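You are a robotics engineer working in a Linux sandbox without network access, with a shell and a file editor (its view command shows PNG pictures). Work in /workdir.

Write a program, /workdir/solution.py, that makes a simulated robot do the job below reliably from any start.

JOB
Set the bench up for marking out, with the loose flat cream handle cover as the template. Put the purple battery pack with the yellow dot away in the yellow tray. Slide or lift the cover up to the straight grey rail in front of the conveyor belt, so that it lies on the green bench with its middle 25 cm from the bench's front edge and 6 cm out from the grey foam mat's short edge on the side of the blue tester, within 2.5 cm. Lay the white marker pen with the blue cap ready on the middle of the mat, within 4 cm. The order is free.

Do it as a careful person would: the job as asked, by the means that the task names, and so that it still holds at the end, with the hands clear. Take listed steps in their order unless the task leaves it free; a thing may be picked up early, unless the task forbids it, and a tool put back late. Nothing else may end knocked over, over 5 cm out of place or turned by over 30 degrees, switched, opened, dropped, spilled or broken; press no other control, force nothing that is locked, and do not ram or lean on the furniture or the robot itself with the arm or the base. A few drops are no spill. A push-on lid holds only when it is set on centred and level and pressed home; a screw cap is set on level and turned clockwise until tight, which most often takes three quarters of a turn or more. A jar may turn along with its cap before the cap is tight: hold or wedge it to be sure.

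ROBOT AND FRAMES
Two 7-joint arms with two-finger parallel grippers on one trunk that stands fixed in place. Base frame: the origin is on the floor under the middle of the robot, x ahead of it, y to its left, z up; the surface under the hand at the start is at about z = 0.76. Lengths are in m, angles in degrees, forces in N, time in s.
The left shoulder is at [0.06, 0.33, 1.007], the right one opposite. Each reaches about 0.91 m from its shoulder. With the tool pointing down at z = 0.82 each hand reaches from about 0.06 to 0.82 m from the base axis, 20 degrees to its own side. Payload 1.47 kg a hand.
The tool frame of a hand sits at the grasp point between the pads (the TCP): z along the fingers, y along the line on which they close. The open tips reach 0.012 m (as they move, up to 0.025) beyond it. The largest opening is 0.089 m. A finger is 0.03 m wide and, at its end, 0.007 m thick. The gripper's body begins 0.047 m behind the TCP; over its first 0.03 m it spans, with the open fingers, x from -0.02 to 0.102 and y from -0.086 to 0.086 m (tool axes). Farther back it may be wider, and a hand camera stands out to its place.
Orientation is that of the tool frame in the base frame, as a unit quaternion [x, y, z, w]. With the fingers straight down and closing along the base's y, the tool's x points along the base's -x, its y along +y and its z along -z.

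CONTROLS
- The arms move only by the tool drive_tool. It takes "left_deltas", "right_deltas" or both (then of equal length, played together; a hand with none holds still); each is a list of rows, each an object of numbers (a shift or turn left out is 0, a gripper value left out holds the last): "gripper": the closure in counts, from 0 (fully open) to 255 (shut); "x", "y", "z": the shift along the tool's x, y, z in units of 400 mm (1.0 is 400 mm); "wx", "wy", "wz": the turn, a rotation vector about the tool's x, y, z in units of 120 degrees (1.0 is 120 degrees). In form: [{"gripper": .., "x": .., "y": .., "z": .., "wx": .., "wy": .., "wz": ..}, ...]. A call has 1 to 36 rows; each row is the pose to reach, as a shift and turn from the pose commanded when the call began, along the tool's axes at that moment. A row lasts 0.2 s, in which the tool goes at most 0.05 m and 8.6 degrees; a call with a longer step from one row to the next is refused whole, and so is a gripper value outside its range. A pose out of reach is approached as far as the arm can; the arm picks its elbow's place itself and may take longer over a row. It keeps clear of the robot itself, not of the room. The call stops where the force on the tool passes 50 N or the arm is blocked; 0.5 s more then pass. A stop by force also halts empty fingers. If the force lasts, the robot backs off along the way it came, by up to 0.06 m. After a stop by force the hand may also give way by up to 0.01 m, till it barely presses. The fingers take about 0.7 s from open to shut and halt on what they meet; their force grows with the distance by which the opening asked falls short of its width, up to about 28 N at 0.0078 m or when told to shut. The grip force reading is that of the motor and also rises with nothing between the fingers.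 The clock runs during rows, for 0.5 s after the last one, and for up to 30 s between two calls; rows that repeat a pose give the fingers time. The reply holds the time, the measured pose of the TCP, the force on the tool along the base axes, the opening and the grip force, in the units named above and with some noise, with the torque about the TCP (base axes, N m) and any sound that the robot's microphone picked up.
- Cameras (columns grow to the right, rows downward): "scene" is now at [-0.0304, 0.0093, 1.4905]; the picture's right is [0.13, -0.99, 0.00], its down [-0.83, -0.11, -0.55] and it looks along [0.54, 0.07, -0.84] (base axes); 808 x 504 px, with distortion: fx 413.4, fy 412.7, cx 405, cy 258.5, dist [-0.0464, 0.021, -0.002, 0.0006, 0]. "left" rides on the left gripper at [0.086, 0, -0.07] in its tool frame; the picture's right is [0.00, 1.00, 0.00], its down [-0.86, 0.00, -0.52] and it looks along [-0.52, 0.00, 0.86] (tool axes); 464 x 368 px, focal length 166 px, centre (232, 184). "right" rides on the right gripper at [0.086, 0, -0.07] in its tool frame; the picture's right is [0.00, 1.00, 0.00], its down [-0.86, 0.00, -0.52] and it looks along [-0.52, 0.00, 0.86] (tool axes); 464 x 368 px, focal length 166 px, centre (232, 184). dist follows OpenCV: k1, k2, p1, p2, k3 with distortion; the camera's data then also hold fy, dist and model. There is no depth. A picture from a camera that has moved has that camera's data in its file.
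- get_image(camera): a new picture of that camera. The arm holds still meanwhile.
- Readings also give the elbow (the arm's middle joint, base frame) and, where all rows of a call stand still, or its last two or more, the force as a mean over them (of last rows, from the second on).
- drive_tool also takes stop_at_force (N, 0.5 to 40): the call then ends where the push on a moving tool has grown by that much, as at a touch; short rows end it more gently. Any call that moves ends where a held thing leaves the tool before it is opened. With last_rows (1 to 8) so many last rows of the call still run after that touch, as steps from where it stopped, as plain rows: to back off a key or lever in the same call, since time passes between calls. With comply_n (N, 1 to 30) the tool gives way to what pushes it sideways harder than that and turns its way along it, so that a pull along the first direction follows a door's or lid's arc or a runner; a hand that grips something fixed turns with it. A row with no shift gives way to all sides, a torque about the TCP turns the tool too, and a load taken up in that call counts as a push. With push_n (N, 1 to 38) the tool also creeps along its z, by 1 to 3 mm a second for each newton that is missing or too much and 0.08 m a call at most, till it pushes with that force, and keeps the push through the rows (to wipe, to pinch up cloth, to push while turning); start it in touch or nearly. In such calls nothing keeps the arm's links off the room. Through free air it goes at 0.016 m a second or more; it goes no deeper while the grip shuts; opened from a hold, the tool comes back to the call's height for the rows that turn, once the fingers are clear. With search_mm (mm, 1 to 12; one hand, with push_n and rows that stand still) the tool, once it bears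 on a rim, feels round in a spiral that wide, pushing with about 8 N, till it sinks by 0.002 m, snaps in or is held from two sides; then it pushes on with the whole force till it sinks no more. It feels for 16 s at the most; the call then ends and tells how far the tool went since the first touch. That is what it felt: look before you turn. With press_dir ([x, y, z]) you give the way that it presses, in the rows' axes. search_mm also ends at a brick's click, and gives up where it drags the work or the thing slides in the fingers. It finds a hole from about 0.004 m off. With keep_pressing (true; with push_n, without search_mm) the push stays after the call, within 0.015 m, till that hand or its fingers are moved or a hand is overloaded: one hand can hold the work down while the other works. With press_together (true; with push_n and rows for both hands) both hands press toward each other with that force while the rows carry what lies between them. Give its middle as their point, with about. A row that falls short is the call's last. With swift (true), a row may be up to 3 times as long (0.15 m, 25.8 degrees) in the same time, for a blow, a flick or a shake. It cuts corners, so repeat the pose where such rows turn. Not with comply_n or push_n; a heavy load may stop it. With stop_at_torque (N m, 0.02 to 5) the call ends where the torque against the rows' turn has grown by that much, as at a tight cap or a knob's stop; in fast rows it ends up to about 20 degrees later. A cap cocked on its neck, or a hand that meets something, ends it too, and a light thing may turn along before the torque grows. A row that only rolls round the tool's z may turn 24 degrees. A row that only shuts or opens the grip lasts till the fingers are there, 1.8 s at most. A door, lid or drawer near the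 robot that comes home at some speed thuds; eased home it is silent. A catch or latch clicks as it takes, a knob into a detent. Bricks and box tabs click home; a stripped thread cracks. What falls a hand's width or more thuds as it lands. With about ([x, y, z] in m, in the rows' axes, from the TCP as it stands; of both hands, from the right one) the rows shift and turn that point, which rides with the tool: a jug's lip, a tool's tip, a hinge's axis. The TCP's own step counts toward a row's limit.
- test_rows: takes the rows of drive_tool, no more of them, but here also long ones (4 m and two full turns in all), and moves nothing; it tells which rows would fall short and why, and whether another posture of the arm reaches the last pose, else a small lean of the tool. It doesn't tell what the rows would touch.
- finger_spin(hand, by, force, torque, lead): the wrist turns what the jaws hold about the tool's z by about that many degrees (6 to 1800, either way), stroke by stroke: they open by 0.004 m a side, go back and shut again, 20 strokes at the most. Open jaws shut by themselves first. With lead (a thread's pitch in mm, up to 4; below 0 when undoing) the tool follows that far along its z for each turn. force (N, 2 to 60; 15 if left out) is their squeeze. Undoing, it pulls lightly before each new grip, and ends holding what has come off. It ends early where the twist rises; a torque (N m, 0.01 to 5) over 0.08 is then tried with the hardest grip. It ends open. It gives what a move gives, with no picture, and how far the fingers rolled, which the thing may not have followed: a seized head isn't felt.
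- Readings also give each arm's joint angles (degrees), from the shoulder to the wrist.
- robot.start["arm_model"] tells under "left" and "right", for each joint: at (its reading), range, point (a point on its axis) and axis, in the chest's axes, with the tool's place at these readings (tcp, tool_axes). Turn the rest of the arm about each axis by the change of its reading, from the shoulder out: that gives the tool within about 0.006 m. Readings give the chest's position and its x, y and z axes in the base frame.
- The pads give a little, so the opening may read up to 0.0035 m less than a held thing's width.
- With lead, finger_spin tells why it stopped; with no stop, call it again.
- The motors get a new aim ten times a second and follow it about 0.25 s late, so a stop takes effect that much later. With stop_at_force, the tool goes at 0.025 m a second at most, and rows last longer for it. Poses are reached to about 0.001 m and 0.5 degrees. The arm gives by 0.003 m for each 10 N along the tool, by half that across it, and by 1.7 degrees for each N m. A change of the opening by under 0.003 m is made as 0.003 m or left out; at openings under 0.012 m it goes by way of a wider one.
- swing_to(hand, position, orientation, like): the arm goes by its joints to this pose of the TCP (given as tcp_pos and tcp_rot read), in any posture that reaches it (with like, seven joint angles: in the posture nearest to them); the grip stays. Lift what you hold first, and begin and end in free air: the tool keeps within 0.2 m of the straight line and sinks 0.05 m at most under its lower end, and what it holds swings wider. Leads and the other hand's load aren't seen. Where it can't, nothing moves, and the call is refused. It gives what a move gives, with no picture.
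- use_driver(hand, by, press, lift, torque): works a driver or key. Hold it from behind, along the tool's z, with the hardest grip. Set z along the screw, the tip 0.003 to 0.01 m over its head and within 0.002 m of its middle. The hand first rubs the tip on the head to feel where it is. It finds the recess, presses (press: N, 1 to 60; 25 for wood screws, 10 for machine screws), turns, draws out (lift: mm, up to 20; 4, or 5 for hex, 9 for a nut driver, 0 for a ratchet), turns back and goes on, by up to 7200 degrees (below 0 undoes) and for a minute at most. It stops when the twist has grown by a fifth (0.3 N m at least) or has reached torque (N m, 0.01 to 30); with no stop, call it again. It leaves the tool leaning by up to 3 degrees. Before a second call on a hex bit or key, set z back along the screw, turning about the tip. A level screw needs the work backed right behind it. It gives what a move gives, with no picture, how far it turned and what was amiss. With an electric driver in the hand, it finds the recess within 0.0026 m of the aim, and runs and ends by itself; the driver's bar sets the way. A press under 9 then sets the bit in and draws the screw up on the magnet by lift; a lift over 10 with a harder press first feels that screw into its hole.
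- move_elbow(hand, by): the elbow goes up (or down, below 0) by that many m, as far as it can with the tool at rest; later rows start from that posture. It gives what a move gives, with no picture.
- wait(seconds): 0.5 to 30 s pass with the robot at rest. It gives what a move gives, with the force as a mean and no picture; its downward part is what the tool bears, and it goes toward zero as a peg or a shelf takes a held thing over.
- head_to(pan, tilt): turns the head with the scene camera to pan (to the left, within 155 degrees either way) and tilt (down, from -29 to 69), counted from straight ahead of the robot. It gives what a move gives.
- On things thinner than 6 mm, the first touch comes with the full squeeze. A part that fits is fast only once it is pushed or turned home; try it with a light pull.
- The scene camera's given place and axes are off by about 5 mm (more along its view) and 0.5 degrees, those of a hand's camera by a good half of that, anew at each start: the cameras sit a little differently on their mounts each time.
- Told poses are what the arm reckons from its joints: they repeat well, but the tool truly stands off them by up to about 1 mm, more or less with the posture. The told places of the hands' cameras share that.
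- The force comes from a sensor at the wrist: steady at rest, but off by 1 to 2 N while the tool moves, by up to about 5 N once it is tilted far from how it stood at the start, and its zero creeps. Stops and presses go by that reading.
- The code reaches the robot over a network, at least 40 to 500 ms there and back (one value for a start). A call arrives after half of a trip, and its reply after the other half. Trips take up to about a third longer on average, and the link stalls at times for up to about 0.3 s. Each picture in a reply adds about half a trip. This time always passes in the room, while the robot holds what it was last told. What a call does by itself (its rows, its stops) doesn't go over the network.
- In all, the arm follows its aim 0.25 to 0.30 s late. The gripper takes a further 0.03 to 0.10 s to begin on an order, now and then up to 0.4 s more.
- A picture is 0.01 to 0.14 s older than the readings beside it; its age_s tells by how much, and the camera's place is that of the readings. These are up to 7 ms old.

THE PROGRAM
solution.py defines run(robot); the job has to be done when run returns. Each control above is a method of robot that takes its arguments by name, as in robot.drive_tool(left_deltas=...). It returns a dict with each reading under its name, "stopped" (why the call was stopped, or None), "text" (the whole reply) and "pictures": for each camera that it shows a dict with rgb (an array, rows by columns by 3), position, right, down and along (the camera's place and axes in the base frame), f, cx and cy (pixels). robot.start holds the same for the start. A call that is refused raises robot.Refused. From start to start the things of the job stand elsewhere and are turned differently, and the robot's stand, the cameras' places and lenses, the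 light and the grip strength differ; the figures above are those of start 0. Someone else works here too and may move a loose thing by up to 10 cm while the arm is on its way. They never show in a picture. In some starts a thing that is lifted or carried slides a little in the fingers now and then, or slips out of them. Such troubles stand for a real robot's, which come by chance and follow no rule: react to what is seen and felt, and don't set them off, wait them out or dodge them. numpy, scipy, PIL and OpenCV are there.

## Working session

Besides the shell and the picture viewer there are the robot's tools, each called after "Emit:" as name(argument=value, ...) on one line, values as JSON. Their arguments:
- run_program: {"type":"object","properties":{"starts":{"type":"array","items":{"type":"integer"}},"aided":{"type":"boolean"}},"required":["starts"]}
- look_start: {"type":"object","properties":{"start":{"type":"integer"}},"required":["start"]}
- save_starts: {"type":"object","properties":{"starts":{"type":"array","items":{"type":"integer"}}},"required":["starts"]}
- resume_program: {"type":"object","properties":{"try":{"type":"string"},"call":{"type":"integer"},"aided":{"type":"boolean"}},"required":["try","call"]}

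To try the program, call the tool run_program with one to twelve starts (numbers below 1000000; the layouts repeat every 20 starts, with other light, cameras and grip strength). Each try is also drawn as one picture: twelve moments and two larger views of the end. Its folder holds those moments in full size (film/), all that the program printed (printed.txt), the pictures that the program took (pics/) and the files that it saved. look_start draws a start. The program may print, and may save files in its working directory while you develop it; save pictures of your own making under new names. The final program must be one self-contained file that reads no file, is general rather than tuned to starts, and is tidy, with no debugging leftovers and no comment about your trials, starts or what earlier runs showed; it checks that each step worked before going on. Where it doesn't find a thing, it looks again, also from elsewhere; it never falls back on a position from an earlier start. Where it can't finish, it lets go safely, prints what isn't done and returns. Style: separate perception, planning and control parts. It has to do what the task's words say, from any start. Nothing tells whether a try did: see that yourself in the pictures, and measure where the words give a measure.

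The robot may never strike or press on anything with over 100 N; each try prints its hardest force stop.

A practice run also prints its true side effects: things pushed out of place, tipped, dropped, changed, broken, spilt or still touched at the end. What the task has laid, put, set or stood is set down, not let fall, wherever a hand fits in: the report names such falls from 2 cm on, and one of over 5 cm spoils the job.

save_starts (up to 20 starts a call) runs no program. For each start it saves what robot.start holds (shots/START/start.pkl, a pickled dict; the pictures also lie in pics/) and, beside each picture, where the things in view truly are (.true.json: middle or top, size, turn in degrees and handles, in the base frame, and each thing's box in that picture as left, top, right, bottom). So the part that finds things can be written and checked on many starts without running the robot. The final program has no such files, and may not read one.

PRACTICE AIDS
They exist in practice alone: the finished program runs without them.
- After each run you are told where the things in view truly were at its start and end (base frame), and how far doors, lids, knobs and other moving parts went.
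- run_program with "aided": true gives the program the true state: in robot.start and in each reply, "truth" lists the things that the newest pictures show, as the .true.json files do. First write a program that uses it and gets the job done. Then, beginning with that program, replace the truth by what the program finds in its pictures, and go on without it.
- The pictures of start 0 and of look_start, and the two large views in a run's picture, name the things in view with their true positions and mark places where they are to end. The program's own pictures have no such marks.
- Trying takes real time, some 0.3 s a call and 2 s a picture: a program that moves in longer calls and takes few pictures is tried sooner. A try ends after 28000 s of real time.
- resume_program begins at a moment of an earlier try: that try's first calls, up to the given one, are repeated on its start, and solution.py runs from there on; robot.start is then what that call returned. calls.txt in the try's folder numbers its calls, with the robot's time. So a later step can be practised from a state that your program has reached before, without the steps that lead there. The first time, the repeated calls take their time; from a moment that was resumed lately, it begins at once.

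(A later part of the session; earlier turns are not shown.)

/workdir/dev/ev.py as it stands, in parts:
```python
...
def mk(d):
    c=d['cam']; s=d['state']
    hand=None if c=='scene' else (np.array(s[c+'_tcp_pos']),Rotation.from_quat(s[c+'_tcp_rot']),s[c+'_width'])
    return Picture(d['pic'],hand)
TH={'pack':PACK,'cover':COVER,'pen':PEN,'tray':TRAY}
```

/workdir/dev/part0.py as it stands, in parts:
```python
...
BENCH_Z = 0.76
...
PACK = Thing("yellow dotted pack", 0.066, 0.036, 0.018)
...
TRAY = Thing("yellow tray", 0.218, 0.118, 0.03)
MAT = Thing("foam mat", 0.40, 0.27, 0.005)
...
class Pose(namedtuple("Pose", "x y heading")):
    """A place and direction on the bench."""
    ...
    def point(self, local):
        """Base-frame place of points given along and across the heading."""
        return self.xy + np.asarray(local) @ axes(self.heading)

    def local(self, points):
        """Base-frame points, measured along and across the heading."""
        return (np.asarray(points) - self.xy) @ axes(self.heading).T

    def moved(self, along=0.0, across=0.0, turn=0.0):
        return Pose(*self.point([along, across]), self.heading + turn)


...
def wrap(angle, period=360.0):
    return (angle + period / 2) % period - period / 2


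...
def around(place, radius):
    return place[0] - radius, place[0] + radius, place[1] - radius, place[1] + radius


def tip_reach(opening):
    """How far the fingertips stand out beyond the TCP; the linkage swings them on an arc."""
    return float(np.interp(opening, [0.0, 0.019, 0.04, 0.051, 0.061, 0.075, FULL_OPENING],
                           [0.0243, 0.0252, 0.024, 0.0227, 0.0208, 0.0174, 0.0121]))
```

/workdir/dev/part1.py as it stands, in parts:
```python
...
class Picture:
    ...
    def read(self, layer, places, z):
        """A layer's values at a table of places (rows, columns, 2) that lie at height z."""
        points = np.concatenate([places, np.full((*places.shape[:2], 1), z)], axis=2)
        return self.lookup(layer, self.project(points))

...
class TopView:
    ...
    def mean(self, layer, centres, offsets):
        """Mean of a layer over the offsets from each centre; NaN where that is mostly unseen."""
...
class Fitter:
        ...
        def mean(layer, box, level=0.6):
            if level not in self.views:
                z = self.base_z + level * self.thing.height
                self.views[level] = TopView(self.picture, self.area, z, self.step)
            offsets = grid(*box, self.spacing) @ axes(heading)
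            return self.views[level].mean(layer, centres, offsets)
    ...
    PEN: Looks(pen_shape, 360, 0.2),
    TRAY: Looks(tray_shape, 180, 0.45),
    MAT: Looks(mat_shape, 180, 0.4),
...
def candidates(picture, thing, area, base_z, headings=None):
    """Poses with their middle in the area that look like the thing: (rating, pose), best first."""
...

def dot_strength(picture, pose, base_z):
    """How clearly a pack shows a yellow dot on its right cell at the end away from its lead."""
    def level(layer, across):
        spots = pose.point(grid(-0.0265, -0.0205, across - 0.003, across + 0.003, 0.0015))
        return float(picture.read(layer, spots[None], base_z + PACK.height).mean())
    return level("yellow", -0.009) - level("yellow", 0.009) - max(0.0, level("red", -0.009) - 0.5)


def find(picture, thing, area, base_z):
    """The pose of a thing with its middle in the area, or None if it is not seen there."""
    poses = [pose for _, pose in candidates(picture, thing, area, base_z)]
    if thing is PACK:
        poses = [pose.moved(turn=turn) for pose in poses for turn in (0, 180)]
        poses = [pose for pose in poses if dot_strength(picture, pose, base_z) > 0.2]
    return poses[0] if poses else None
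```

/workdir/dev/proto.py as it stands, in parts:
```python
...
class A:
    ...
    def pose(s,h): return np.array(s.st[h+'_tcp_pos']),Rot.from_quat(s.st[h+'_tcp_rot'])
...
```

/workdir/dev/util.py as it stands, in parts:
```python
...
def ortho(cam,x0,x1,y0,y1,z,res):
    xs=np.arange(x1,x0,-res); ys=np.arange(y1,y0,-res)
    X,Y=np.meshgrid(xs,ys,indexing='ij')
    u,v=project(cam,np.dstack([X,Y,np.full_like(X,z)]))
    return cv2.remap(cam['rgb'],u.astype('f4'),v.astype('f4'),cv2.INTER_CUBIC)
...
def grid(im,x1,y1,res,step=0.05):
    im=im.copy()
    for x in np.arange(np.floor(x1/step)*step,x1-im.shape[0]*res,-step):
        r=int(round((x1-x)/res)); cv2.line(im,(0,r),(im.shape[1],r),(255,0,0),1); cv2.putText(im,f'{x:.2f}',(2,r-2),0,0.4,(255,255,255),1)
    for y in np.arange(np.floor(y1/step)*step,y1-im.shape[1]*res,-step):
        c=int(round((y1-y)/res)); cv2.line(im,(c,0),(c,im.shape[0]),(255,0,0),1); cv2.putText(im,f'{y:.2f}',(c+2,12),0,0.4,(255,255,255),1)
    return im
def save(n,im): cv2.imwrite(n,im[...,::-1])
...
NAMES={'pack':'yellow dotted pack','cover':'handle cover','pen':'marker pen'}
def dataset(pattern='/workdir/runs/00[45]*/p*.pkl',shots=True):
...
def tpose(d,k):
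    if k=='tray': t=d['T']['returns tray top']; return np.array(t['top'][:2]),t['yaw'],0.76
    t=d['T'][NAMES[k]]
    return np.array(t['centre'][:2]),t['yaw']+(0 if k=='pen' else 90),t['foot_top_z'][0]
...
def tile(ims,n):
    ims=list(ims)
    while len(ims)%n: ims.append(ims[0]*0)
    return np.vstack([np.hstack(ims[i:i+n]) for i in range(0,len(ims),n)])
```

```bash
cd /workdir; cat dev/proto.py; cat dev/util.py dev/ev.py dev/ev1.py dev/pk.py
```

```text
import numpy as np, pickle
from scipy.spatial.transform import Rotation as Rot
SH={'left':np.array([0.06,0.33]),'right':np.array([0.06,-0.33])}
SG={'left':1,'right':-1}
def wrap(a): return (a+180)%360-180
def down(yaw):
    c,s=np.cos(np.radians(yaw)),np.sin(np.radians(yaw))
    return Rot.from_matrix(np.array([[c,s,0],[s,-c,0],[0,0,-1.]]))
def az(h,p): d=np.array(p[:2])-SH[h]; return np.degrees(np.arctan2(d[1],d[0]))
def tip(w): return np.interp(w,[0,.0096,.0189,.0297,.0396,.0507,.0609,.0747,.0888],[.0243,.025,.0252,.0248,.024,.0227,.0208,.0174,.0121])
def cnt(w): return int(np.clip(round((0.0888-w)/0.000348),0,255))
def unit(a): return np.array([np.cos(np.radians(a)),np.sin(np.radians(a))])
class A:
    def __init__(s,robot): s.r=robot; s.st=robot.start; s.n=0; s.T={}; s.upd(s.st)
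    def upd(s,r):
        for t in r.get('truth',[]) if isinstance(r.get('truth'),list) else r.get('truth',{}).get('things',[]):
            s.T[t['name']+('' if 'centre' in t else ' top')]=t
    def pose(s,h): return np.array(s.st[h+'_tcp_pos']),Rot.from_quat(s.st[h+'_tcp_rot'])
    def yaw(s,h):
        p,R=s.pose(h); x=R.apply([1,0,0]); y=np.degrees(np.arctan2(x[1],x[0]))
        e=az(h,p)+SG[h]*s.st[h+'_joint angles'][6]
        return e+wrap(y-e)
    def go(s,h,p,yaw=None,g=None,step=0.045,**kw):
        p=np.array(p,float); p0,R0=s.pose(h); y0=s.yaw(h)
        y1=y0 if yaw is None else az(h,p)+wrap(yaw-az(h,p))
        n=int(max(1,np.ceil(np.linalg.norm(p-p0)/step),np.ceil(abs(y1-y0)/8)))
        rows=[]
        for i in range(1,n+1):
            a=R0.inv().apply((p-p0)*i/n)/0.4; b=np.degrees((R0.inv()*down(y0+(y1-y0)*i/n)).as_rotvec())/120
            r=dict(zip(['x','y','z','wx','wy','wz'],map(float,[*a,*b])))
            if g is not None: r['gripper']=g
            rows.append(r)
        if n>36:
            s.st=s.r.drive_tool(**{h+'_deltas':rows[:36]},**kw)
            if s.st['stopped'] is None: return s.go(h,p,yaw,g,step,**kw)
        else: s.st=s.r.drive_tool(**{h+'_deltas':rows},**kw)
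        s.log(h,'go',np.round(p,3),round(y1)); return s.st
    def log(s,h,*a):
        print(h,*a,'->',s.st[h+'_tcp_pos'],(s.st['stopped'] or '')[:90],'w',s.st[h+'_width'],s.st[h+'_gripper_force'],'F',s.st[h+'_contact_force'],s.st[h+'_joint angles'],'el',s.st[h+'_elbow'][2],'t',s.st['time_s'],[k for k in s.st if 'sound' in k or 'hear' in k])
    def grip(s,h,g):
        s.st=s.r.drive_tool(**{h+'_deltas':[{'gripper':g}]}); s.log(h,'grip',g)
    def pic(s,c,tag):
        r=s.r.get_image(camera=c); s.n+=1; s.upd(r)
        pickle.dump(dict(reply=r,state=s.st,T=dict(s.T),tag=tag,cam=c),open(f'p{s.n:02d}_{c}_{tag}.pkl','wb')); return r
    def park(s,h,swing=False):
        p=np.array([0.42,0.5*SG[h],1.12]); a=az(h,p)
        p0,_=s.pose(h)
        s.go(h,[p0[0],p0[1],max(p0[2],1.10 if swing else 1.03)])
        if swing:
            s.st=s.r.swing_to(hand=h,position=list(p),orientation=list(down(0).as_quat()),like=[-SG[h]*a,0,0,105,0,75,0]); s.log(h,'swing')
        else: s.go(h,p,0)
def thing(a,n):
    if n=='returns tray': t=a.T[n+' top']; return np.array(t['top'][:2]),t['yaw'],0.76
    t=a.T[n]; return np.array(t['centre'][:2]),t['yaw']+(0 if n in('marker pen','returns tray') else 90),t['foot_top_z'][0]
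def transfer(a,h,n,w,goal,gyaws,gz,mat):
    p,hd,z=thing(a,n)
    opts=[(max(abs(wrap(hd+f-az(h,p))),abs(wrap((hd if g is None else g)+f-az(h,goal)))),f,hd if g is None else g) for f in(0,180) for g in gyaws]
    opts=[(c+(1000 if p[1]>mat[1]+0.07 and unit(hd+f)[1]>0.3 else 0),f,g) for c,f,g in opts]
    _,f,g=min(opts); print('PLAN',n,h,p,hd,min(opts))
    gate=[min(p[0],0.55),min(p[1],mat[1])]
    a.go(h,[*gate,1.0],hd+f); a.pic(h,'gate')
    a.go(h,[*gate,0.845],hd+f)
    a.go(h,[*p,0.845],hd+f); a.pic(h,'hover')
    p2,hd,z=thing(a,n)
    if np.linalg.norm(p2-p)>0.01: print('MOVED',p,p2); p=p2; a.go(h,[*p,0.845],hd+f); a.pic(h,'hover')
    o=w+0.018
    a.go(h,[*p,z+0.024+tip(o)],hd+f,cnt(o),step=0.01)
    a.go(h,[*p,z-0.004+tip(o)],hd+f,step=0.0025,stop_at_force=3)
    zs=a.pose(h)[0][2]-tip(o); print('surface',zs)
    zg=zs+tip(w)+0.0015
    a.go(h,[*p,zg],hd+f); a.grip(h,255); a.pic(h,'gripped')
    a.go(h,[*p,0.826],hd+f,step=0.01); a.pic(h,'lifted'); print(a.T[n]); 
    zc=0.841 if n.startswith('yel') else 0.826
    if a.st[h+'_width']>0.008:
        a.go(h,[*p,zc],hd+f,step=0.01)
    if a.st[h+'_width']>0.008:
        a.go(h,[*goal,zc],g+f,step=0.025); print(a.st['text'][-400:] if a.st['stopped'] else ''); a.pic(h,'over'); print(a.T[n])
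    if a.st[h+'_width']<0.008 or a.st['stopped']:
        print('SLIPPED',a.st['text']); a.grip(h,0); q=a.pose(h)[0]; a.go(h,[q[0],min(q[1],mat[1]),0.85]);a.go(h,[q[0],min(q[1],mat[1]),0.96]); a.pic(h,'lost'); a.pic('scene','lost')
        a.lost=getattr(a,'lost',0)+1
        if a.lost<4: return transfer(a,h,n,w,goal,gyaws,gz,mat)
        return
    a.go(h,[*goal,zg-zs+gz-0.005],g+f,step=0.0025,stop_at_force=3)
    a.grip(h,cnt(w+0.010))
    a.go(h,[*goal,0.845],g+f,step=0.015); a.grip(h,0); a.pic(h,'placed'); print(a.T[n])
    a.go(h,[min(goal[0],0.6),goal[1],0.96]); a.pic(h,'after')
def run(robot):
    a=A(robot)
    for h in('left','right'): a.park(h,True)
    a.st=robot.head_to(pan=4,tilt=52); a.pic('scene','survey')
    mat=np.array(a.T['foam mat top']['top'][:2])
    a.go('right',[mat[0]+0.04,mat[1]-0.22,1.0],0); a.pic('right','survey')
    tp,ty,_=thing(a,'returns tray')
    goal=tp-0.048*unit(ty)-0.011*unit(ty+90)
    transfer(a,'right','yellow dotted pack',0.036,goal,[ty],0.762,mat)
    goal=mat+[0.13,-0.252]; p,_,_=thing(a,'handle cover')
    h=min(SH,key=lambda h:max(np.linalg.norm(p-SH[h]),np.linalg.norm(goal-SH[h])))
    if h=='left': a.park('right')
    transfer(a,h,'handle cover',0.044,goal,[90,-90],0.76,mat)
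    if h=='right': a.park('right')
    transfer(a,'left','marker pen',0.02,mat+0.005,[None],0.765,mat)
    a.park('left'); a.pic('scene','end'); print(' '*3000)
import cv2, numpy as np, json, pickle
def project(cam,P):
    P=np.asarray(P,float)
    d=P-np.asarray(cam['position'])
    z=d@np.asarray(cam['along']); x=d@np.asarray(cam['right'])/z; y=d@np.asarray(cam['down'])/z
    if cam.get('dist') is not None:
        k1,k2,p1,p2,k3=cam['dist']; r2=x*x+y*y
        s=1+r2*(k1+r2*(k2+r2*k3))
        x,y=x*s+2*p1*x*y+p2*(r2+2*x*x), y*s+p1*(r2+2*y*y)+2*p2*x*y
    u=cam['cx']+cam['f']*x; v=cam['cy']+cam.get('fy',cam['f'])*y
    u=np.where(z>0.01,u,-1e4)
    return u,v
def ortho(cam,x0,x1,y0,y1,z,res):
    xs=np.arange(x1,x0,-res); ys=np.arange(y1,y0,-res)
    X,Y=np.meshgrid(xs,ys,indexing='ij')
    u,v=project(cam,np.dstack([X,Y,np.full_like(X,z)]))
    return cv2.remap(cam['rgb'],u.astype('f4'),v.astype('f4'),cv2.INTER_CUBIC)
def load(s): return pickle.load(open(f'/workdir/shots/{s}/start.pkl','rb'))
def truth(s):
    T={}
    for c in ['scene','left','right']:
        for t in json.load(open(f'/workdir/shots/{s}/pics/000_{c}.true.json'))['things']:
            T[t['name']]=t
    return T
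def grid(im,x1,y1,res,step=0.05):
    im=im.copy()
    for x in np.arange(np.floor(x1/step)*step,x1-im.shape[0]*res,-step):
        r=int(round((x1-x)/res)); cv2.line(im,(0,r),(im.shape[1],r),(255,0,0),1); cv2.putText(im,f'{x:.2f}',(2,r-2),0,0.4,(255,255,255),1)
    for y in np.arange(np.floor(y1/step)*step,y1-im.shape[1]*res,-step):
        c=int(round((y1-y)/res)); cv2.line(im,(c,0),(c,im.shape[0]),(255,0,0),1); cv2.putText(im,f'{y:.2f}',(c+2,12),0,0.4,(255,255,255),1)
    return im
def save(n,im): cv2.imwrite(n,im[...,::-1])
import glob
NAMES={'pack':'yellow dotted pack','cover':'handle cover','pen':'marker pen'}
def dataset(pattern='/workdir/runs/00[45]*/p*.pkl',shots=True):
    out=[]
    if shots:
        for s in sorted(int(p.split('/')[-1]) for p in glob.glob('/workdir/shots/*')):
            d=load(s); T={}
            for c in ['scene','left','right']:
                for t in json.load(open(f'/workdir/shots/{s}/pics/000_{c}.true.json'))['things']: T[t['name']+('' if 'centre' in t else ' top')]=t
            for c in ['scene','left','right']:
                out.append(dict(id=f's{s}{c}',cam=c,pic=d['pictures'][c],state=d,T=T,tag='start',run=f's{s}'))
    for f in sorted(glob.glob(pattern)):
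        d=pickle.load(open(f,'rb'))
        out.append(dict(id=f[14:-4].replace('_start','_'),cam=d['cam'],pic=d['reply']['pictures'][d['cam']],state=d['state'],T=d['T'],tag=d['tag'],run=f.split('/')[3],now=[t['name'] for t in d['reply'].get('truth',[])]))
    return out
def tpose(d,k):
    if k=='tray': t=d['T']['returns tray top']; return np.array(t['top'][:2]),t['yaw'],0.76
    t=d['T'][NAMES[k]]
    return np.array(t['centre'][:2]),t['yaw']+(0 if k=='pen' else 90),t['foot_top_z'][0]
def patch(cam,p,hd,z,L,W,res=0.001):
    a=np.radians(hd); u=np.arange(-L/2,L/2,res); v=np.arange(W/2,-W/2,-res); U,V=np.meshgrid(u,v)
    P=np.dstack([p[0]+U*np.cos(a)-V*np.sin(a),p[1]+U*np.sin(a)+V*np.cos(a),np.full_like(U,z)])
    x,y=project(cam,P)
    return cv2.remap(cam['rgb'],x.astype('f4'),y.astype('f4'),cv2.INTER_LINEAR)
def tile(ims,n):
    ims=list(ims)
    while len(ims)%n: ims.append(ims[0]*0)
    return np.vstack([np.hstack(ims[i:i+n]) for i in range(0,len(ims),n)])
import sys,time; sys.path.insert(0,'/workdir/dev')
from util import dataset,tpose,save,tile,patch
exec(open('/workdir/dev/part0.py').read()+open('/workdir/dev/part1.py').read())
def mk(d):
    c=d['cam']; s=d['state']
    hand=None if c=='scene' else (np.array(s[c+'_tcp_pos']),Rotation.from_quat(s[c+'_tcp_rot']),s[c+'_width'])
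    return Picture(d['pic'],hand)
TH={'pack':PACK,'cover':COVER,'pen':PEN,'tray':TRAY}
from ev import *
from multiprocessing import Pool
cv2.setNumThreads(1)
D=[d for d in dataset(*(sys.argv[2:3]),shots=len(sys.argv)<4) if d['tag'] not in('gripped','lifted','over','carry')]
for k in LOOKS: LOOKS[k]=LOOKS[k]._replace(least=LOOKS[k].least*0.5)
def one(i):
    d=D[i]; P=mk(d); out=[]
    m=np.array(d['T']['foam mat top']['top'][:2])
    area=(m[0]-0.14,m[0]+0.15,m[1]-0.62,m[1]+0.21)
    for k in sys.argv[1].split(','):
        th=TH[k]; p,hd,z=tpose(d,k); t=time.time()
        z0=BENCH_Z if k=='tray' else 0.763
        C=candidates(P,th,area,z0); dt=time.time()-t; dot=dotf=0
        if k=='pack':
            C=[(r,max([q,q.moved(turn=180)],key=lambda q:dot_strength(P,q,z0))) for r,q in C]
            dotf=max([dot_strength(P,q,z0) for r,q in C if distance(q,p)>0.025 and r>0.25],default=0)
        r,pose=max([c for c in C if distance(c[1],p)<0.025],default=(0,Pose(9,9,0)))
        rf=max([c[0] for c in C if distance(c[1],p)>0.025],default=0)
        if k=='pack': rf=dotf; dot=dot_strength(P,pose,z0)
        pts=Pose(*p,hd).point(grid(-th.length/2-.008,th.length/2+.008,-th.width/2-.008,th.width/2+.008,0.005))
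        vis=P.read('seen',pts[None],z+th.height*0.6).mean()
        e=Pose(*p,hd).local(pose.xy)*1000
        out.append((k,d['id'],d['cam'],d['tag'],vis,r,rf,e[0],e[1],wrap(pose.heading-hd,180 if k in('cover','tray') else 360),dt,np.linalg.norm(np.array(d['state'].get(d['cam']+'_tcp_pos',[9,9])[:2])-p),dot))
    return out
R=sum(Pool(2).map(one,range(len(D))),[])
for k in sys.argv[1].split(','):
    A=[r for r in R if r[0]==k]; least=LOOKS[TH[k]].least*2
    print('==',k,'time',np.mean([r[10] for r in A]).round(2))
    for name,B in [('scene',[r for r in A if r[2]=='scene']),('hand',[r for r in A if r[2]!='scene' and r[4]>0.97]),('near',[r for r in A if r[4]>0.9 and r[11]<0.1 and r[3] in('hover','placed')])]:
        B=[r for r in B if r[5]>least]
        if B: print(name,len(B),'rating pct',np.percentile([r[5] for r in B],[0,10,50]).round(2),'err rms',np.sqrt(np.mean([np.square(r[7:10]) for r in B],0)).round(1),'max',np.abs([r[7:10] for r in B]).max(0).round(1), 'dot',np.percentile([r[12] for r in B],[0,10,50]).round(2) if k=='pack' else '')
    print('false',[(round(float(r[6]),2),r[1]) for r in sorted(A,key=lambda r:-r[6])[:5]])
    bad=[r for r in A if (r[4]>0.97 and (r[5]<least or (k=='pack' and r[12]<0.2))) or (r[5]>=least and abs(r[9])>12)]
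    for r in bad[:10]: print('  BAD',r[1],'vis %.2f r %.2f false %.2f e %.0f %.0f %.0f'%r[4:10],'dot %.2f'%r[12])
    print('  nbad',len(bad))
import sys,glob,pickle,cv2,numpy as np
fs=sorted(glob.glob(sys.argv[1]+'/p*.pkl')); ims=[]
for f in fs:
    d=pickle.load(open(f,'rb'))
    if d['cam']=='scene': continue
    im=np.ascontiguousarray(d['reply']['pictures'][d['cam']]['rgb'][...,::-1]); cv2.putText(im,f.split('/')[-1][:-4],(5,360),0,0.6,(0,0,255),2); ims.append(im)
while len(ims)%4: ims.append(ims[0]*0)
cv2.imwrite('/workdir/dev/o.png',np.vstack([np.hstack(ims[i:i+4]) for i in range(0,min(len(ims),16),4)]))
```

View /workdir/start0/pics/000_scene.png

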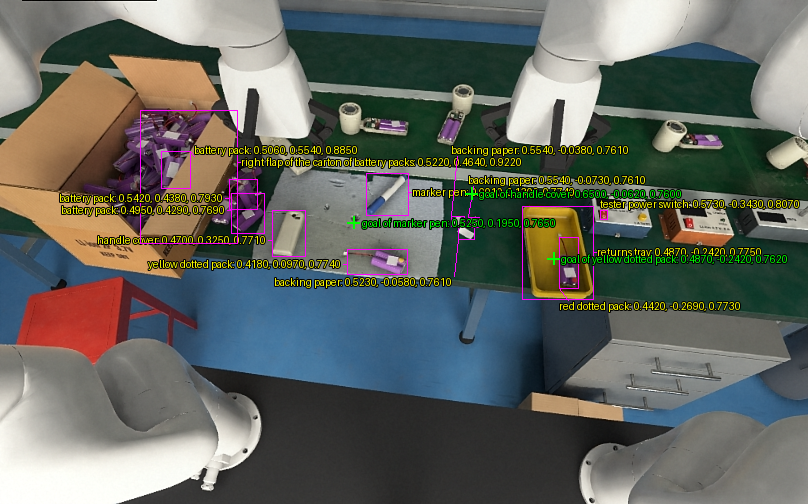

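```bash
cd /workdir/dev; cat > t.py <<'E'
from util import *
D=[d for d in dataset(shots=False) if d['tag']=='survey']
print([d['id'] for d in D])
ims=[]
for d in D[:8]:
    m=np.array(d['T']['foam mat top']['top'][:2]); print(d['id'],m, d['T']['foam mat top'])
    im=ortho(d['pic'],m[0]-0.2,m[0]+0.3,m[1]-0.6,m[1]+0.35,0.762,0.001)
    ims.append(grid(im,m[0]+0.3,m[1]+0.35,0.001,0.1))
save('o.png',tile(ims[:6],2))
E
python3 t.py
```

```text
['004_1/p01_scene_survey', '004_1/p02_right_survey', '004_4/p01_scene_survey', '004_4/p02_right_survey', '005_1/p01_scene_survey', '005_1/p02_right_survey', '005_10/p01_scene_survey', '005_10/p02_right_survey', '005_14/p01_scene_survey', '005_14/p02_right_survey', '005_16/p01_scene_survey', '005_16/p02_right_survey', '005_2/p01_scene_survey', '005_2/p02_right_survey', '005_7/p01_scene_survey', '005_7/p02_right_survey']
004_1/p01_scene_survey [0.47 0.24] {'name': 'foam mat', 'top': [0.47, 0.24, 0.765], 'size': [0.28, 0.22], 'yaw': -90.0}
004_1/p02_right_survey [0.47 0.24] {'name': 'foam mat', 'top': [0.47, 0.24, 0.765], 'size': [0.28, 0.22], 'yaw': -90.0}
004_4/p01_scene_survey [0.52 0.14] {'name': 'foam mat', 'top': [0.52, 0.14, 0.765], 'size': [0.28, 0.22], 'yaw': -90.0}
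004_4/p02_right_survey [0.52 0.14] {'name': 'foam mat', 'top': [0.52, 0.14, 0.765], 'size': [0.28, 0.22], 'yaw': -90.0}
005_1/p01_scene_survey [0.47 0.24] {'name': 'foam mat', 'top': [0.47, 0.24, 0.765], 'size': [0.28, 0.22], 'yaw': -90.0}
005_1/p02_right_survey [0.47 0.24] {'name': 'foam mat', 'top': [0.47, 0.24, 0.765], 'size': [0.28, 0.22], 'yaw': -90.0}
005_10/p01_scene_survey [0.52 0.24] {'name': 'foam mat', 'top': [0.52, 0.24, 0.765], 'size': [0.28, 0.22], 'yaw': -90.0}
005_10/p02_right_survey [0.52 0.24] {'name': 'foam mat', 'top': [0.52, 0.24, 0.765], 'size': [0.28, 0.22], 'yaw': -90.0}
```

View /workdir/dev/o.png

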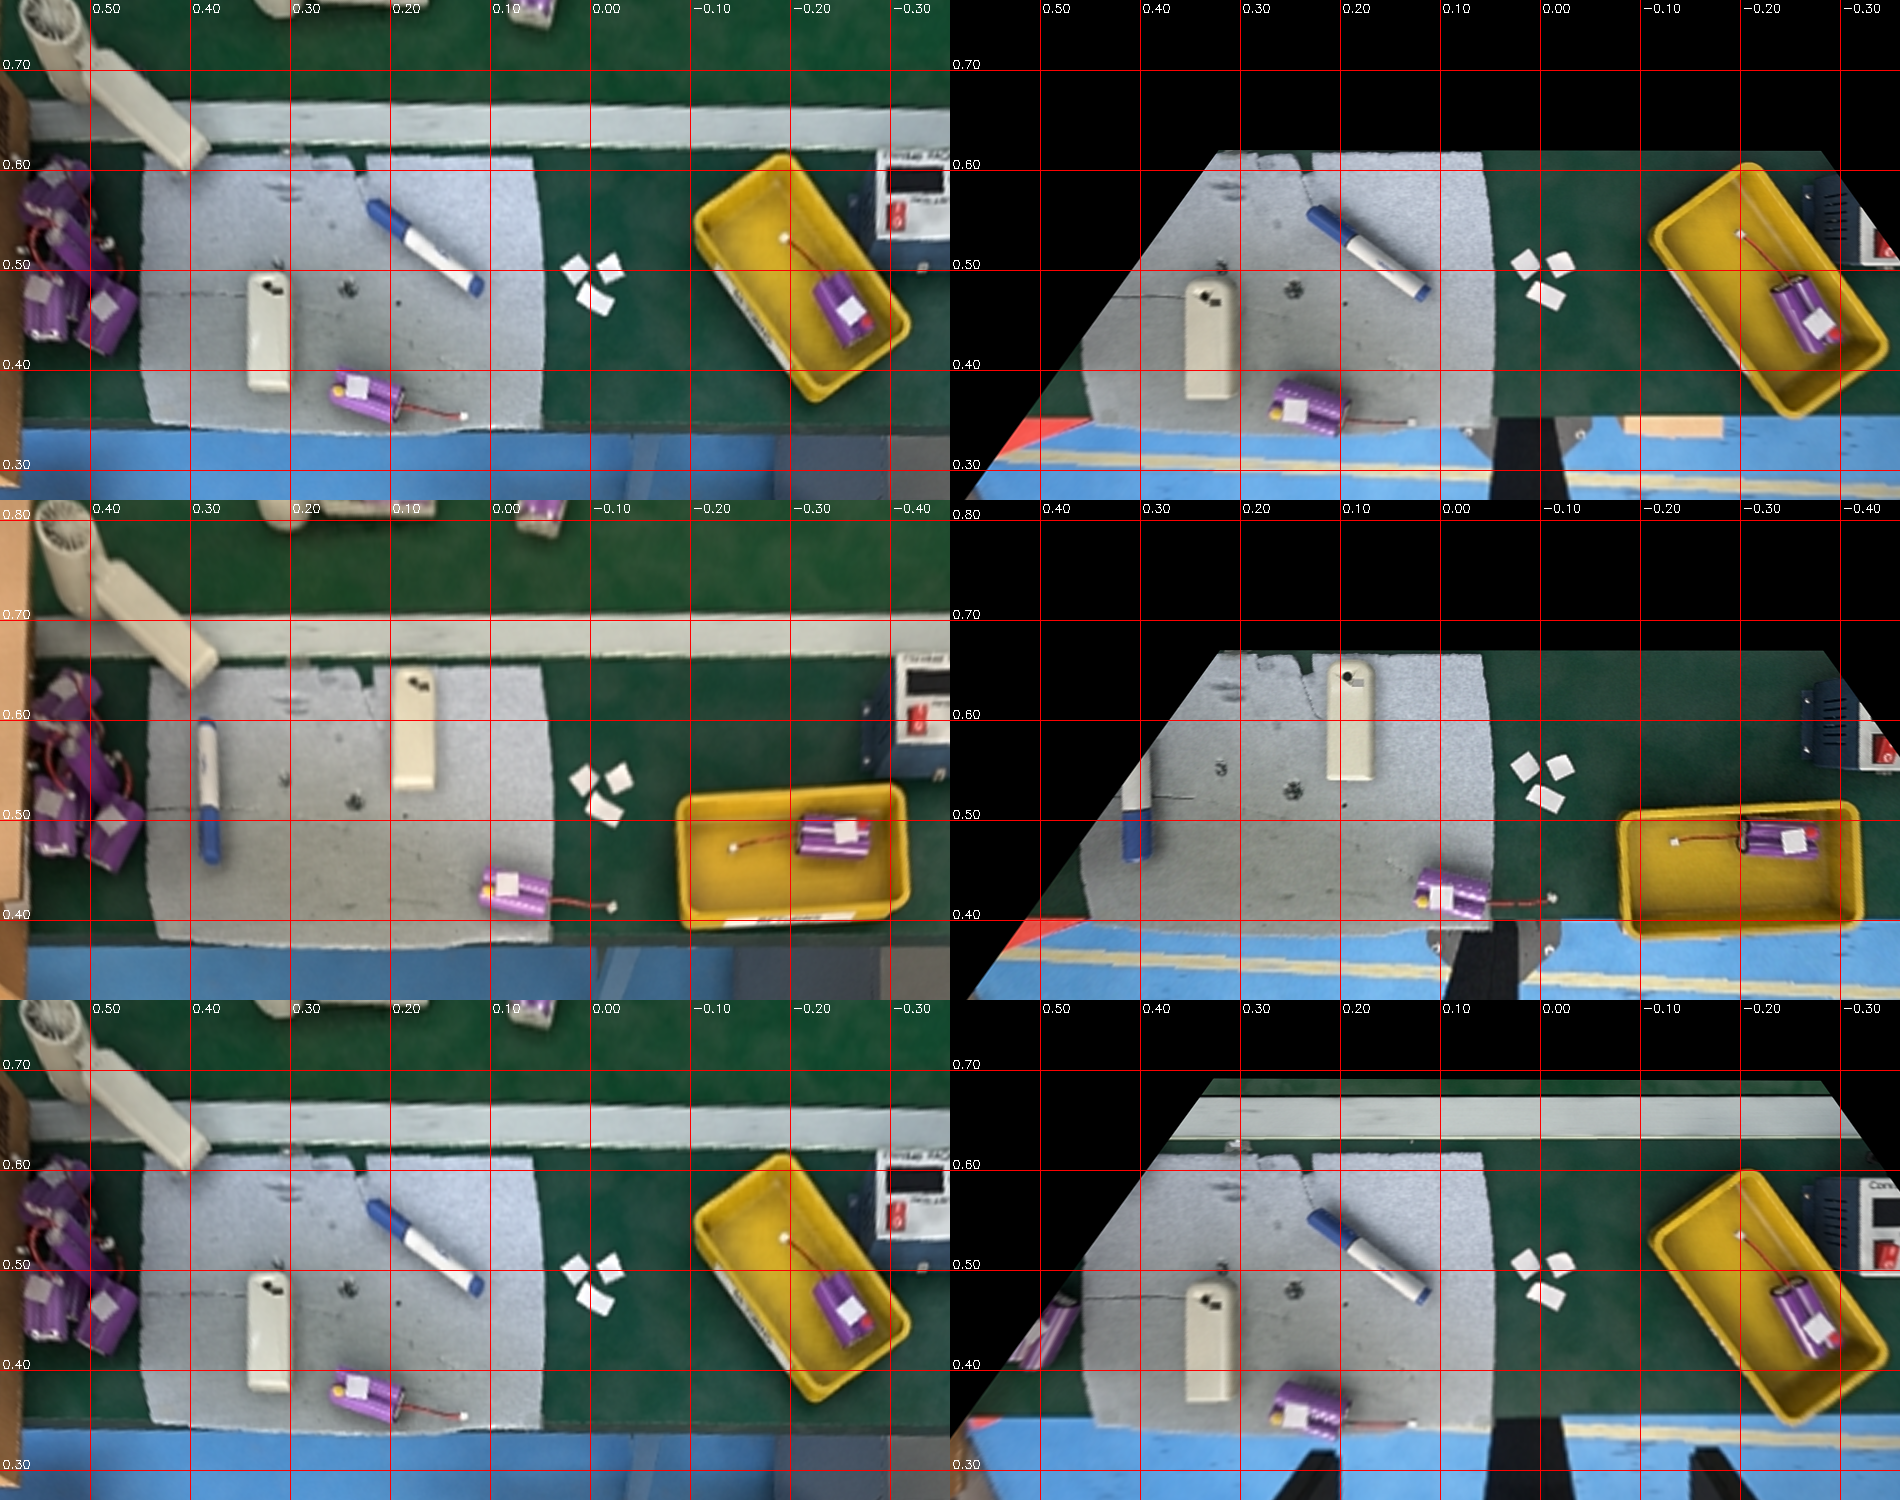

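```bash
cd /workdir/dev; python3 - <<'E'
s=open('part1.py').read()
i=s.index('def dot_strength')
s=s[:i]+'''def dot_strength(picture, pose, base_z):
    """How clearly a pack shows a yellow dot on its top, at the end away from its heading."""
    def peak(end):
        spots = pose.point(grid(end * 0.017, end * 0.028, -0.013, 0.013, 0.001)).reshape(12, 27, 2)
        yellow, red = (picture.read(layer, spots, base_z + PACK.height) for layer in ("yellow", "red"))
        return float(cv2.blur(yellow - np.maximum(red - 0.5, 0), (5, 5))[2:-2, 2:-2].max())
    return peak(-1) - max(peak(1), 0.0)


def green_edge(picture, line, span, z):
    """Where the green top ends along the heading of a rough line: a pose on that edge, or None."""
    along, across = np.arange(-0.05, 0.0501, 0.001), np.arange(-span, span, 0.002)
    places = line.point(np.stack(np.meshgrid(along, across), axis=-1))
    green = np.where(picture.read("seen", places, z) > 0.99, picture.read("green", places, z), np.nan)
    sums = np.lib.stride_tricks.sliding_window_view(green, 17, axis=1)
    drop = np.nan_to_num(sums[..., :8].mean(axis=2) - sums[..., 9:].mean(axis=2))
    clear = drop.max(axis=1) > 0.5
    if clear.mean() < 0.25:
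        return None
    slope, offset = siegelslopes(along[8:-8][drop.argmax(axis=1)][clear], across[clear])
    return line.moved(along=offset, turn=-np.degrees(np.arctan(slope)))
'''
open('part1.py','w').write(s)
s=open('part0.py').read()
s=s.replace("from scipy.spatial.transform import Rotation\n","from scipy.spatial.transform import Rotation\nfrom scipy.stats import siegelslopes\n")
open('part0.py','w').write(s)
E
cat > ev2.py <<'E'
from ev import *
D=[d for d in dataset() if d['tag'] in('start','survey','end')]
for d in D:
    m=np.array(d['T']['foam mat top']['top'][:2])
    if d['cam']!='scene' and d['tag']=='start': continue
    P=mk(d); t=time.time(); o=''
    if d['cam']=='scene':
        C=candidates(P,MAT,(0.35,0.7,-0.35,0.45),BENCH_Z,np.arange(75,106,7.5))
        o=' '.join('%.2f (%.0f %.0f %.1f)'%(r,*(p.xy-m)*1000,p.heading) for r,p in C[:2])
        b=[P.read('blue',(m+grid(0.0,0.13,s*0.42,s*0.62,0.004))[None],0.79).mean() for s in(-1,1)]
        o+=' blue %.3f %.3f'%tuple(b)
    E=[green_edge(P,Pose(*(m+[0.15,-0.29]),0),0.08,BENCH_Z),green_edge(P,Pose(*(m+[-0.125,-0.29]),180),0.08,BENCH_Z),green_edge(P,Pose(*(m+[0.0,-0.2]),90),0.1,0.764)]
    o+=' | '+' '.join('None' if e is None else '(%.0f %.1f)'%(((e.xy-m)*1000)[k],wrap(e.heading,90)) for e,k in zip(E,(0,0,1)))
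    print(d['id'][:22],o,'%.1fs'%(time.time()-t))
E
python3 ev2.py
```

```text
s0scene 0.72 (6 13 90.5) 0.66 (69 13 91.5) blue 0.036 0.000 | (169 0.0) (-124 0.0) (-190 0.0) 0.2s
s1scene 0.64 (61 5 89.4) 0.53 (3 6 88.7) blue 0.014 0.000 | (157 0.0) (-128 -0.3) (-196 0.0) 0.2s
s2scene 0.62 (40 13 92.9) 0.58 (-23 10 92.0) blue 0.021 0.000 | (150 0.0) (-135 0.0) (-191 1.5) 0.2s
s3scene 0.69 (-0 15 90.3) 0.63 (60 15 90.5) blue 0.032 0.000 | (156 -0.8) (-132 0.0) (-189 1.2) 0.2s
s4scene 0.67 (-10 3 91.7) 0.65 (49 5 91.4) blue 0.031 0.000 | (148 0.0) (-138 -2.6) (-197 0.5) 0.2s
s5scene 0.71 (11 10 90.6) 0.64 (73 10 91.3) blue 0.018 0.000 | (173 0.0) (-119 0.0) (-194 0.0) 0.2s
s6scene 0.71 (-2 13 91.2) 0.63 (59 16 92.8) blue 0.025 0.000 | (161 0.0) (-127 0.7) (-188 0.0) 0.2s
s7scene 0.74 (1 -6 90.5) 0.64 (57 -5 91.2) blue 0.018 0.000 | (158 0.0) (-126 0.0) (-206 0.0) 0.2s
s8scene 0.74 (-7 14 90.3) 0.61 (50 14 90.0) blue 0.040 0.000 | (150 0.0) (-132 0.0) (-187 0.0) 0.2s
s9scene 0.72 (-2 8 90.1) 0.59 (56 9 91.1) blue 0.032 0.000 | (158 0.0) (-126 0.2) (-194 0.0) 0.2s
s10scene 0.70 (2 8 91.0) 0.57 (62 11 90.6) blue 0.026 0.000 | (159 0.0) (-129 -0.5) (-195 0.0) 0.2s
s11scene 0.69 (3 10 90.4) 0.64 (65 10 90.3) blue 0.031 0.000 | (160 0.0) (-126 0.0) (-194 0.0) 0.3s
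s12scene 0.76 (-7 3 90.4) 0.68 (55 4 91.0) blue 0.033 0.000 | (153 0.0) (-136 -0.4) (-199 0.0) 0.2s
s13scene 0.72 (-6 3 90.3) 0.63 (47 5 90.4) blue 0.028 0.000 | (149 0.0) (-130 0.0) (-196 0.0) 0.2s
s14scene 0.72 (10 0 90.0) 0.64 (67 1 90.6) blue 0.027 0.000 | (167 -0.5) (-121 0.0) (-203 0.0) 0.3s
s15scene 0.72 (1 1 91.2) 0.65 (60 3 91.8) blue 0.034 0.000 | (160 0.0) (-125 0.0) (-200 1.8) 0.2s
s16scene 0.74 (1 7 90.2) 0.66 (55 9 91.1) blue 0.015 0.000 | (159 0.0) (-125 0.0) (-192 0.0) 0.2s
s17scene 0.75 (7 3 91.3) 0.63 (69 5 92.0) blue 0.018 0.000 | (170 0.0) (-118 0.6) (-198 0.0) 0.2s
s18scene 0.75 (3 12 91.1) 0.66 (60 13 91.7) blue 0.033 0.000 | (164 0.0) (-124 0.4) (-191 0.0) 0.2s
s19scene 0.73 (7 0 91.1) 0.66 (66 2 91.6) blue 0.016 0.000 | (169 0.0) (-118 0.9) (-202 1.1) 0.3s
004_1/p01_scene_survey 0.72 (0 8 90.2) 0.65 (58 8 90.7) blue 0.016 0.000 | (156 0.0) (-129 0.0) (-195 -1.2) 0.3s
004_1/p02_right_survey  | None (-117 2.4) (-195 0.0) 0.0s
004_4/p01_scene_survey 0.66 (-12 -1 91.9) 0.65 (48 0 91.4) blue 0.028 0.000 | (147 0.0) (-139 -1.4) (-202 1.3) 0.2s
004_4/p02_right_survey  | None (-115 -1.7) (-194 0.0) 0.0s
004_4/p26_scene_end 0.70 (-13 0 90.5) 0.51 (47 -1 89.5) blue 0.027 0.000 | (147 0.0) (-141 0.0) (-202 0.0) 0.2s
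005_1/p01_scene_survey 0.72 (0 8 90.2) 0.65 (58 8 90.7) blue 0.016 0.000 | (156 0.0) (-129 0.0) (-194 0.0) 0.2s
005_1/p02_right_survey  | (162 0.0) (-113 1.4) (-195 0.0) 0.0s
005_1/p24_scene_end 0.73 (1 8 90.0) 0.51 (57 8 89.1) blue 0.016 0.000 | (108 0.0) (-129 -0.6) (-194 0.0) 0.3s
005_10/p01_scene_surve 0.66 (2 9 91.1) 0.63 (64 10 91.4) blue 0.025 0.000 | (159 0.0) (-129 0.0) (-194 -0.3) 0.2s
005_10/p02_right_surve  | (160 0.0) (-115 0.0) (-199 0.0) 0.0s
005_10/p30_scene_end 0.70 (1 10 90.3) 0.51 (62 10 90.0) blue 0.024 0.000 | (108 0.0) (-129 -0.4) (-195 -1.4) 0.2s
005_14/p01_scene_surve 0.71 (10 2 89.8) 0.64 (69 2 90.4) blue 0.027 0.000 | (166 0.0) (-122 0.0) (-201 -1.7) 0.3s
005_14/p02_right_surve  | (156 0.0) (-113 0.0) (-194 0.0) 0.0s
005_14/p30_scene_end 0.73 (10 2 89.7) 0.53 (-45 2 90.1) blue 0.028 0.000 | (114 0.0) (-122 0.0) (-201 0.0) 0.3s
005_16/p01_scene_surve 0.75 (0 7 90.4) 0.66 (56 9 91.4) blue 0.017 0.000 | (158 0.0) (-126 0.0) (-192 0.0) 0.2s
005_16/p02_right_surve  | (159 0.0) (-115 0.0) (-197 0.0) 0.0s
005_16/p30_scene_end 0.76 (0 7 90.5) 0.54 (55 8 90.3) blue 0.017 0.000 | (108 0.0) (-126 0.0) (-192 0.0) 0.2s
005_2/p01_scene_survey 0.61 (40 13 92.7) 0.57 (-23 10 91.7) blue 0.019 0.000 | (150 0.0) (-135 0.0) (-190 2.2) 0.3s
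005_2/p02_right_survey  | (159 0.0) (-116 2.4) (-198 1.6) 0.0s
005_2/p30_scene_end 0.71 (-9 12 90.8) 0.52 (51 12 89.8) blue 0.020 0.000 | (150 0.0) (-135 0.0) (-190 0.0) 0.2s
005_7/p01_scene_survey 0.75 (4 -4 90.8) 0.66 (63 -2 90.8) blue 0.019 0.000 | (161 0.0) (-123 0.0) (-204 0.0) 0.3s
005_7/p02_right_survey  | (162 0.0) (-111 0.6) (-194 0.0) 0.0s
005_7/p24_scene_end 0.76 (3 -4 90.4) 0.57 (-45 -4 90.2) blue 0.020 0.000 | (110 1.4) (-123 0.0) (-204 0.0) 0.3s
```

```bash
cd /workdir/dev; cat > ev3.py <<'E'
from ev import *
from util import NAMES
D=[d for d in dataset(shots=False) if d['tag'] in('gripped','over')]
ims=[]
for d in D:
    c=d['cam']; s=d['state']; w=s[c+'_width']; p=np.array(s[c+'_tcp_pos'])
    k='pack' if abs(w-.036)<.003 else 'cover' if abs(w-.044)<.003 else 'pen' if abs(w-.017)<.003 else None
    if not k: continue
    P=mk(d); tp,hd,z=tpose(d,k)
    C=candidates(P,TH[k],around(p,0.05),p[2]-tip_reach(w)-0.0015)
    o=' '.join('%.2f (%.0f %.0f %.0f)'%(r,*Pose(*tp,hd).local(q.xy)*1000,wrap(q.heading-hd,180)) for r,q in C[:2])
    if k=='pack' and d['tag']=='over':
        tp,hd,z=tpose(d,'tray'); C=candidates(P,TRAY,around(tp,0.1),BENCH_Z)
        o+=' tray '+' '.join('%.2f (%.0f %.0f %.0f)'%(r,*Pose(*tp,hd).local(q.xy)*1000,wrap(q.heading-hd,180)) for r,q in C[:2])
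    print(k,d['id'],o)
    if d['run'] in('005_start1','005_start7'): ims.append(d['pic']['rgb'])
save('o.png',tile(ims,4))
E
sed -i 's/TRAY: Looks(tray_shape, 180, 0.45)/TRAY: Looks(tray_shape, 180, 0.25)/' part1.py
python3 ev3.py | sort
```

```text
cover 004_4/p14_right_gripped 
cover 004_4/p16_right_over 0.40 (-12 12 16)
cover 005_1/p12_left_gripped 0.57 (-25 2 10) 0.52 (6 4 -5)
cover 005_1/p14_left_over 0.38 (4 7 -17)
cover 005_10/p18_left_gripped 0.41 (-1 -5 -8) 0.33 (-24 32 68)
cover 005_10/p20_left_over 0.47 (4 -7 -0)
cover 005_14/p18_right_gripped 0.56 (-3 3 7) 0.44 (-36 -3 -9)
cover 005_14/p20_right_over 
cover 005_16/p18_right_gripped 
cover 005_16/p20_right_over 
cover 005_2/p18_right_gripped 0.51 (-26 -4 -10)
cover 005_2/p20_right_over 0.51 (-5 -13 -16)
cover 005_7/p12_right_gripped 
cover 005_7/p14_right_over 
pack 004_4/p05_right_gripped 0.39 (3 2 -28)
pack 004_4/p08_right_over 0.35 (1 2 -32) tray 0.35 (1 1 2)
pack 005_1/p05_right_gripped 0.26 (17 -17 68)
pack 005_1/p07_right_over 0.31 (-1 -0 -34) tray 0.41 (-2 -3 -1)
pack 005_10/p05_right_gripped 0.28 (9 -11 71)
pack 005_10/p07_right_over 0.30 (2 -2 -31) tray 
pack 005_14/p05_right_gripped 0.40 (2 3 -28)
pack 005_14/p07_right_over 0.38 (2 3 -27) tray 0.44 (2 -6 -3)
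pack 005_16/p05_right_gripped 0.30 (3 3 -27)
pack 005_16/p07_right_over 0.34 (4 4 -27) tray 0.32 (1 7 7)
pack 005_2/p05_right_gripped 0.36 (1 4 -30)
pack 005_2/p07_right_over 0.29 (0 0 -35) tray 0.32 (1 -7 -10)
pack 005_7/p05_right_gripped 0.30 (9 -1 27)
pack 005_7/p07_right_over 0.32 (11 12 -67) tray 
pen 004_4/p21_left_gripped 
pen 004_4/p23_left_over 
pen 005_1/p19_left_gripped 
pen 005_1/p21_left_over 
pen 005_10/p25_left_gripped 
pen 005_10/p27_left_over 
pen 005_14/p25_left_gripped 
pen 005_14/p27_left_over 
pen 005_16/p25_left_gripped 
pen 005_16/p27_left_over 0.21 (50 25 45)
pen 005_2/p25_left_gripped 
pen 005_2/p27_left_over 
pen 005_7/p19_left_gripped 
pen 005_7/p21_left_over 
```

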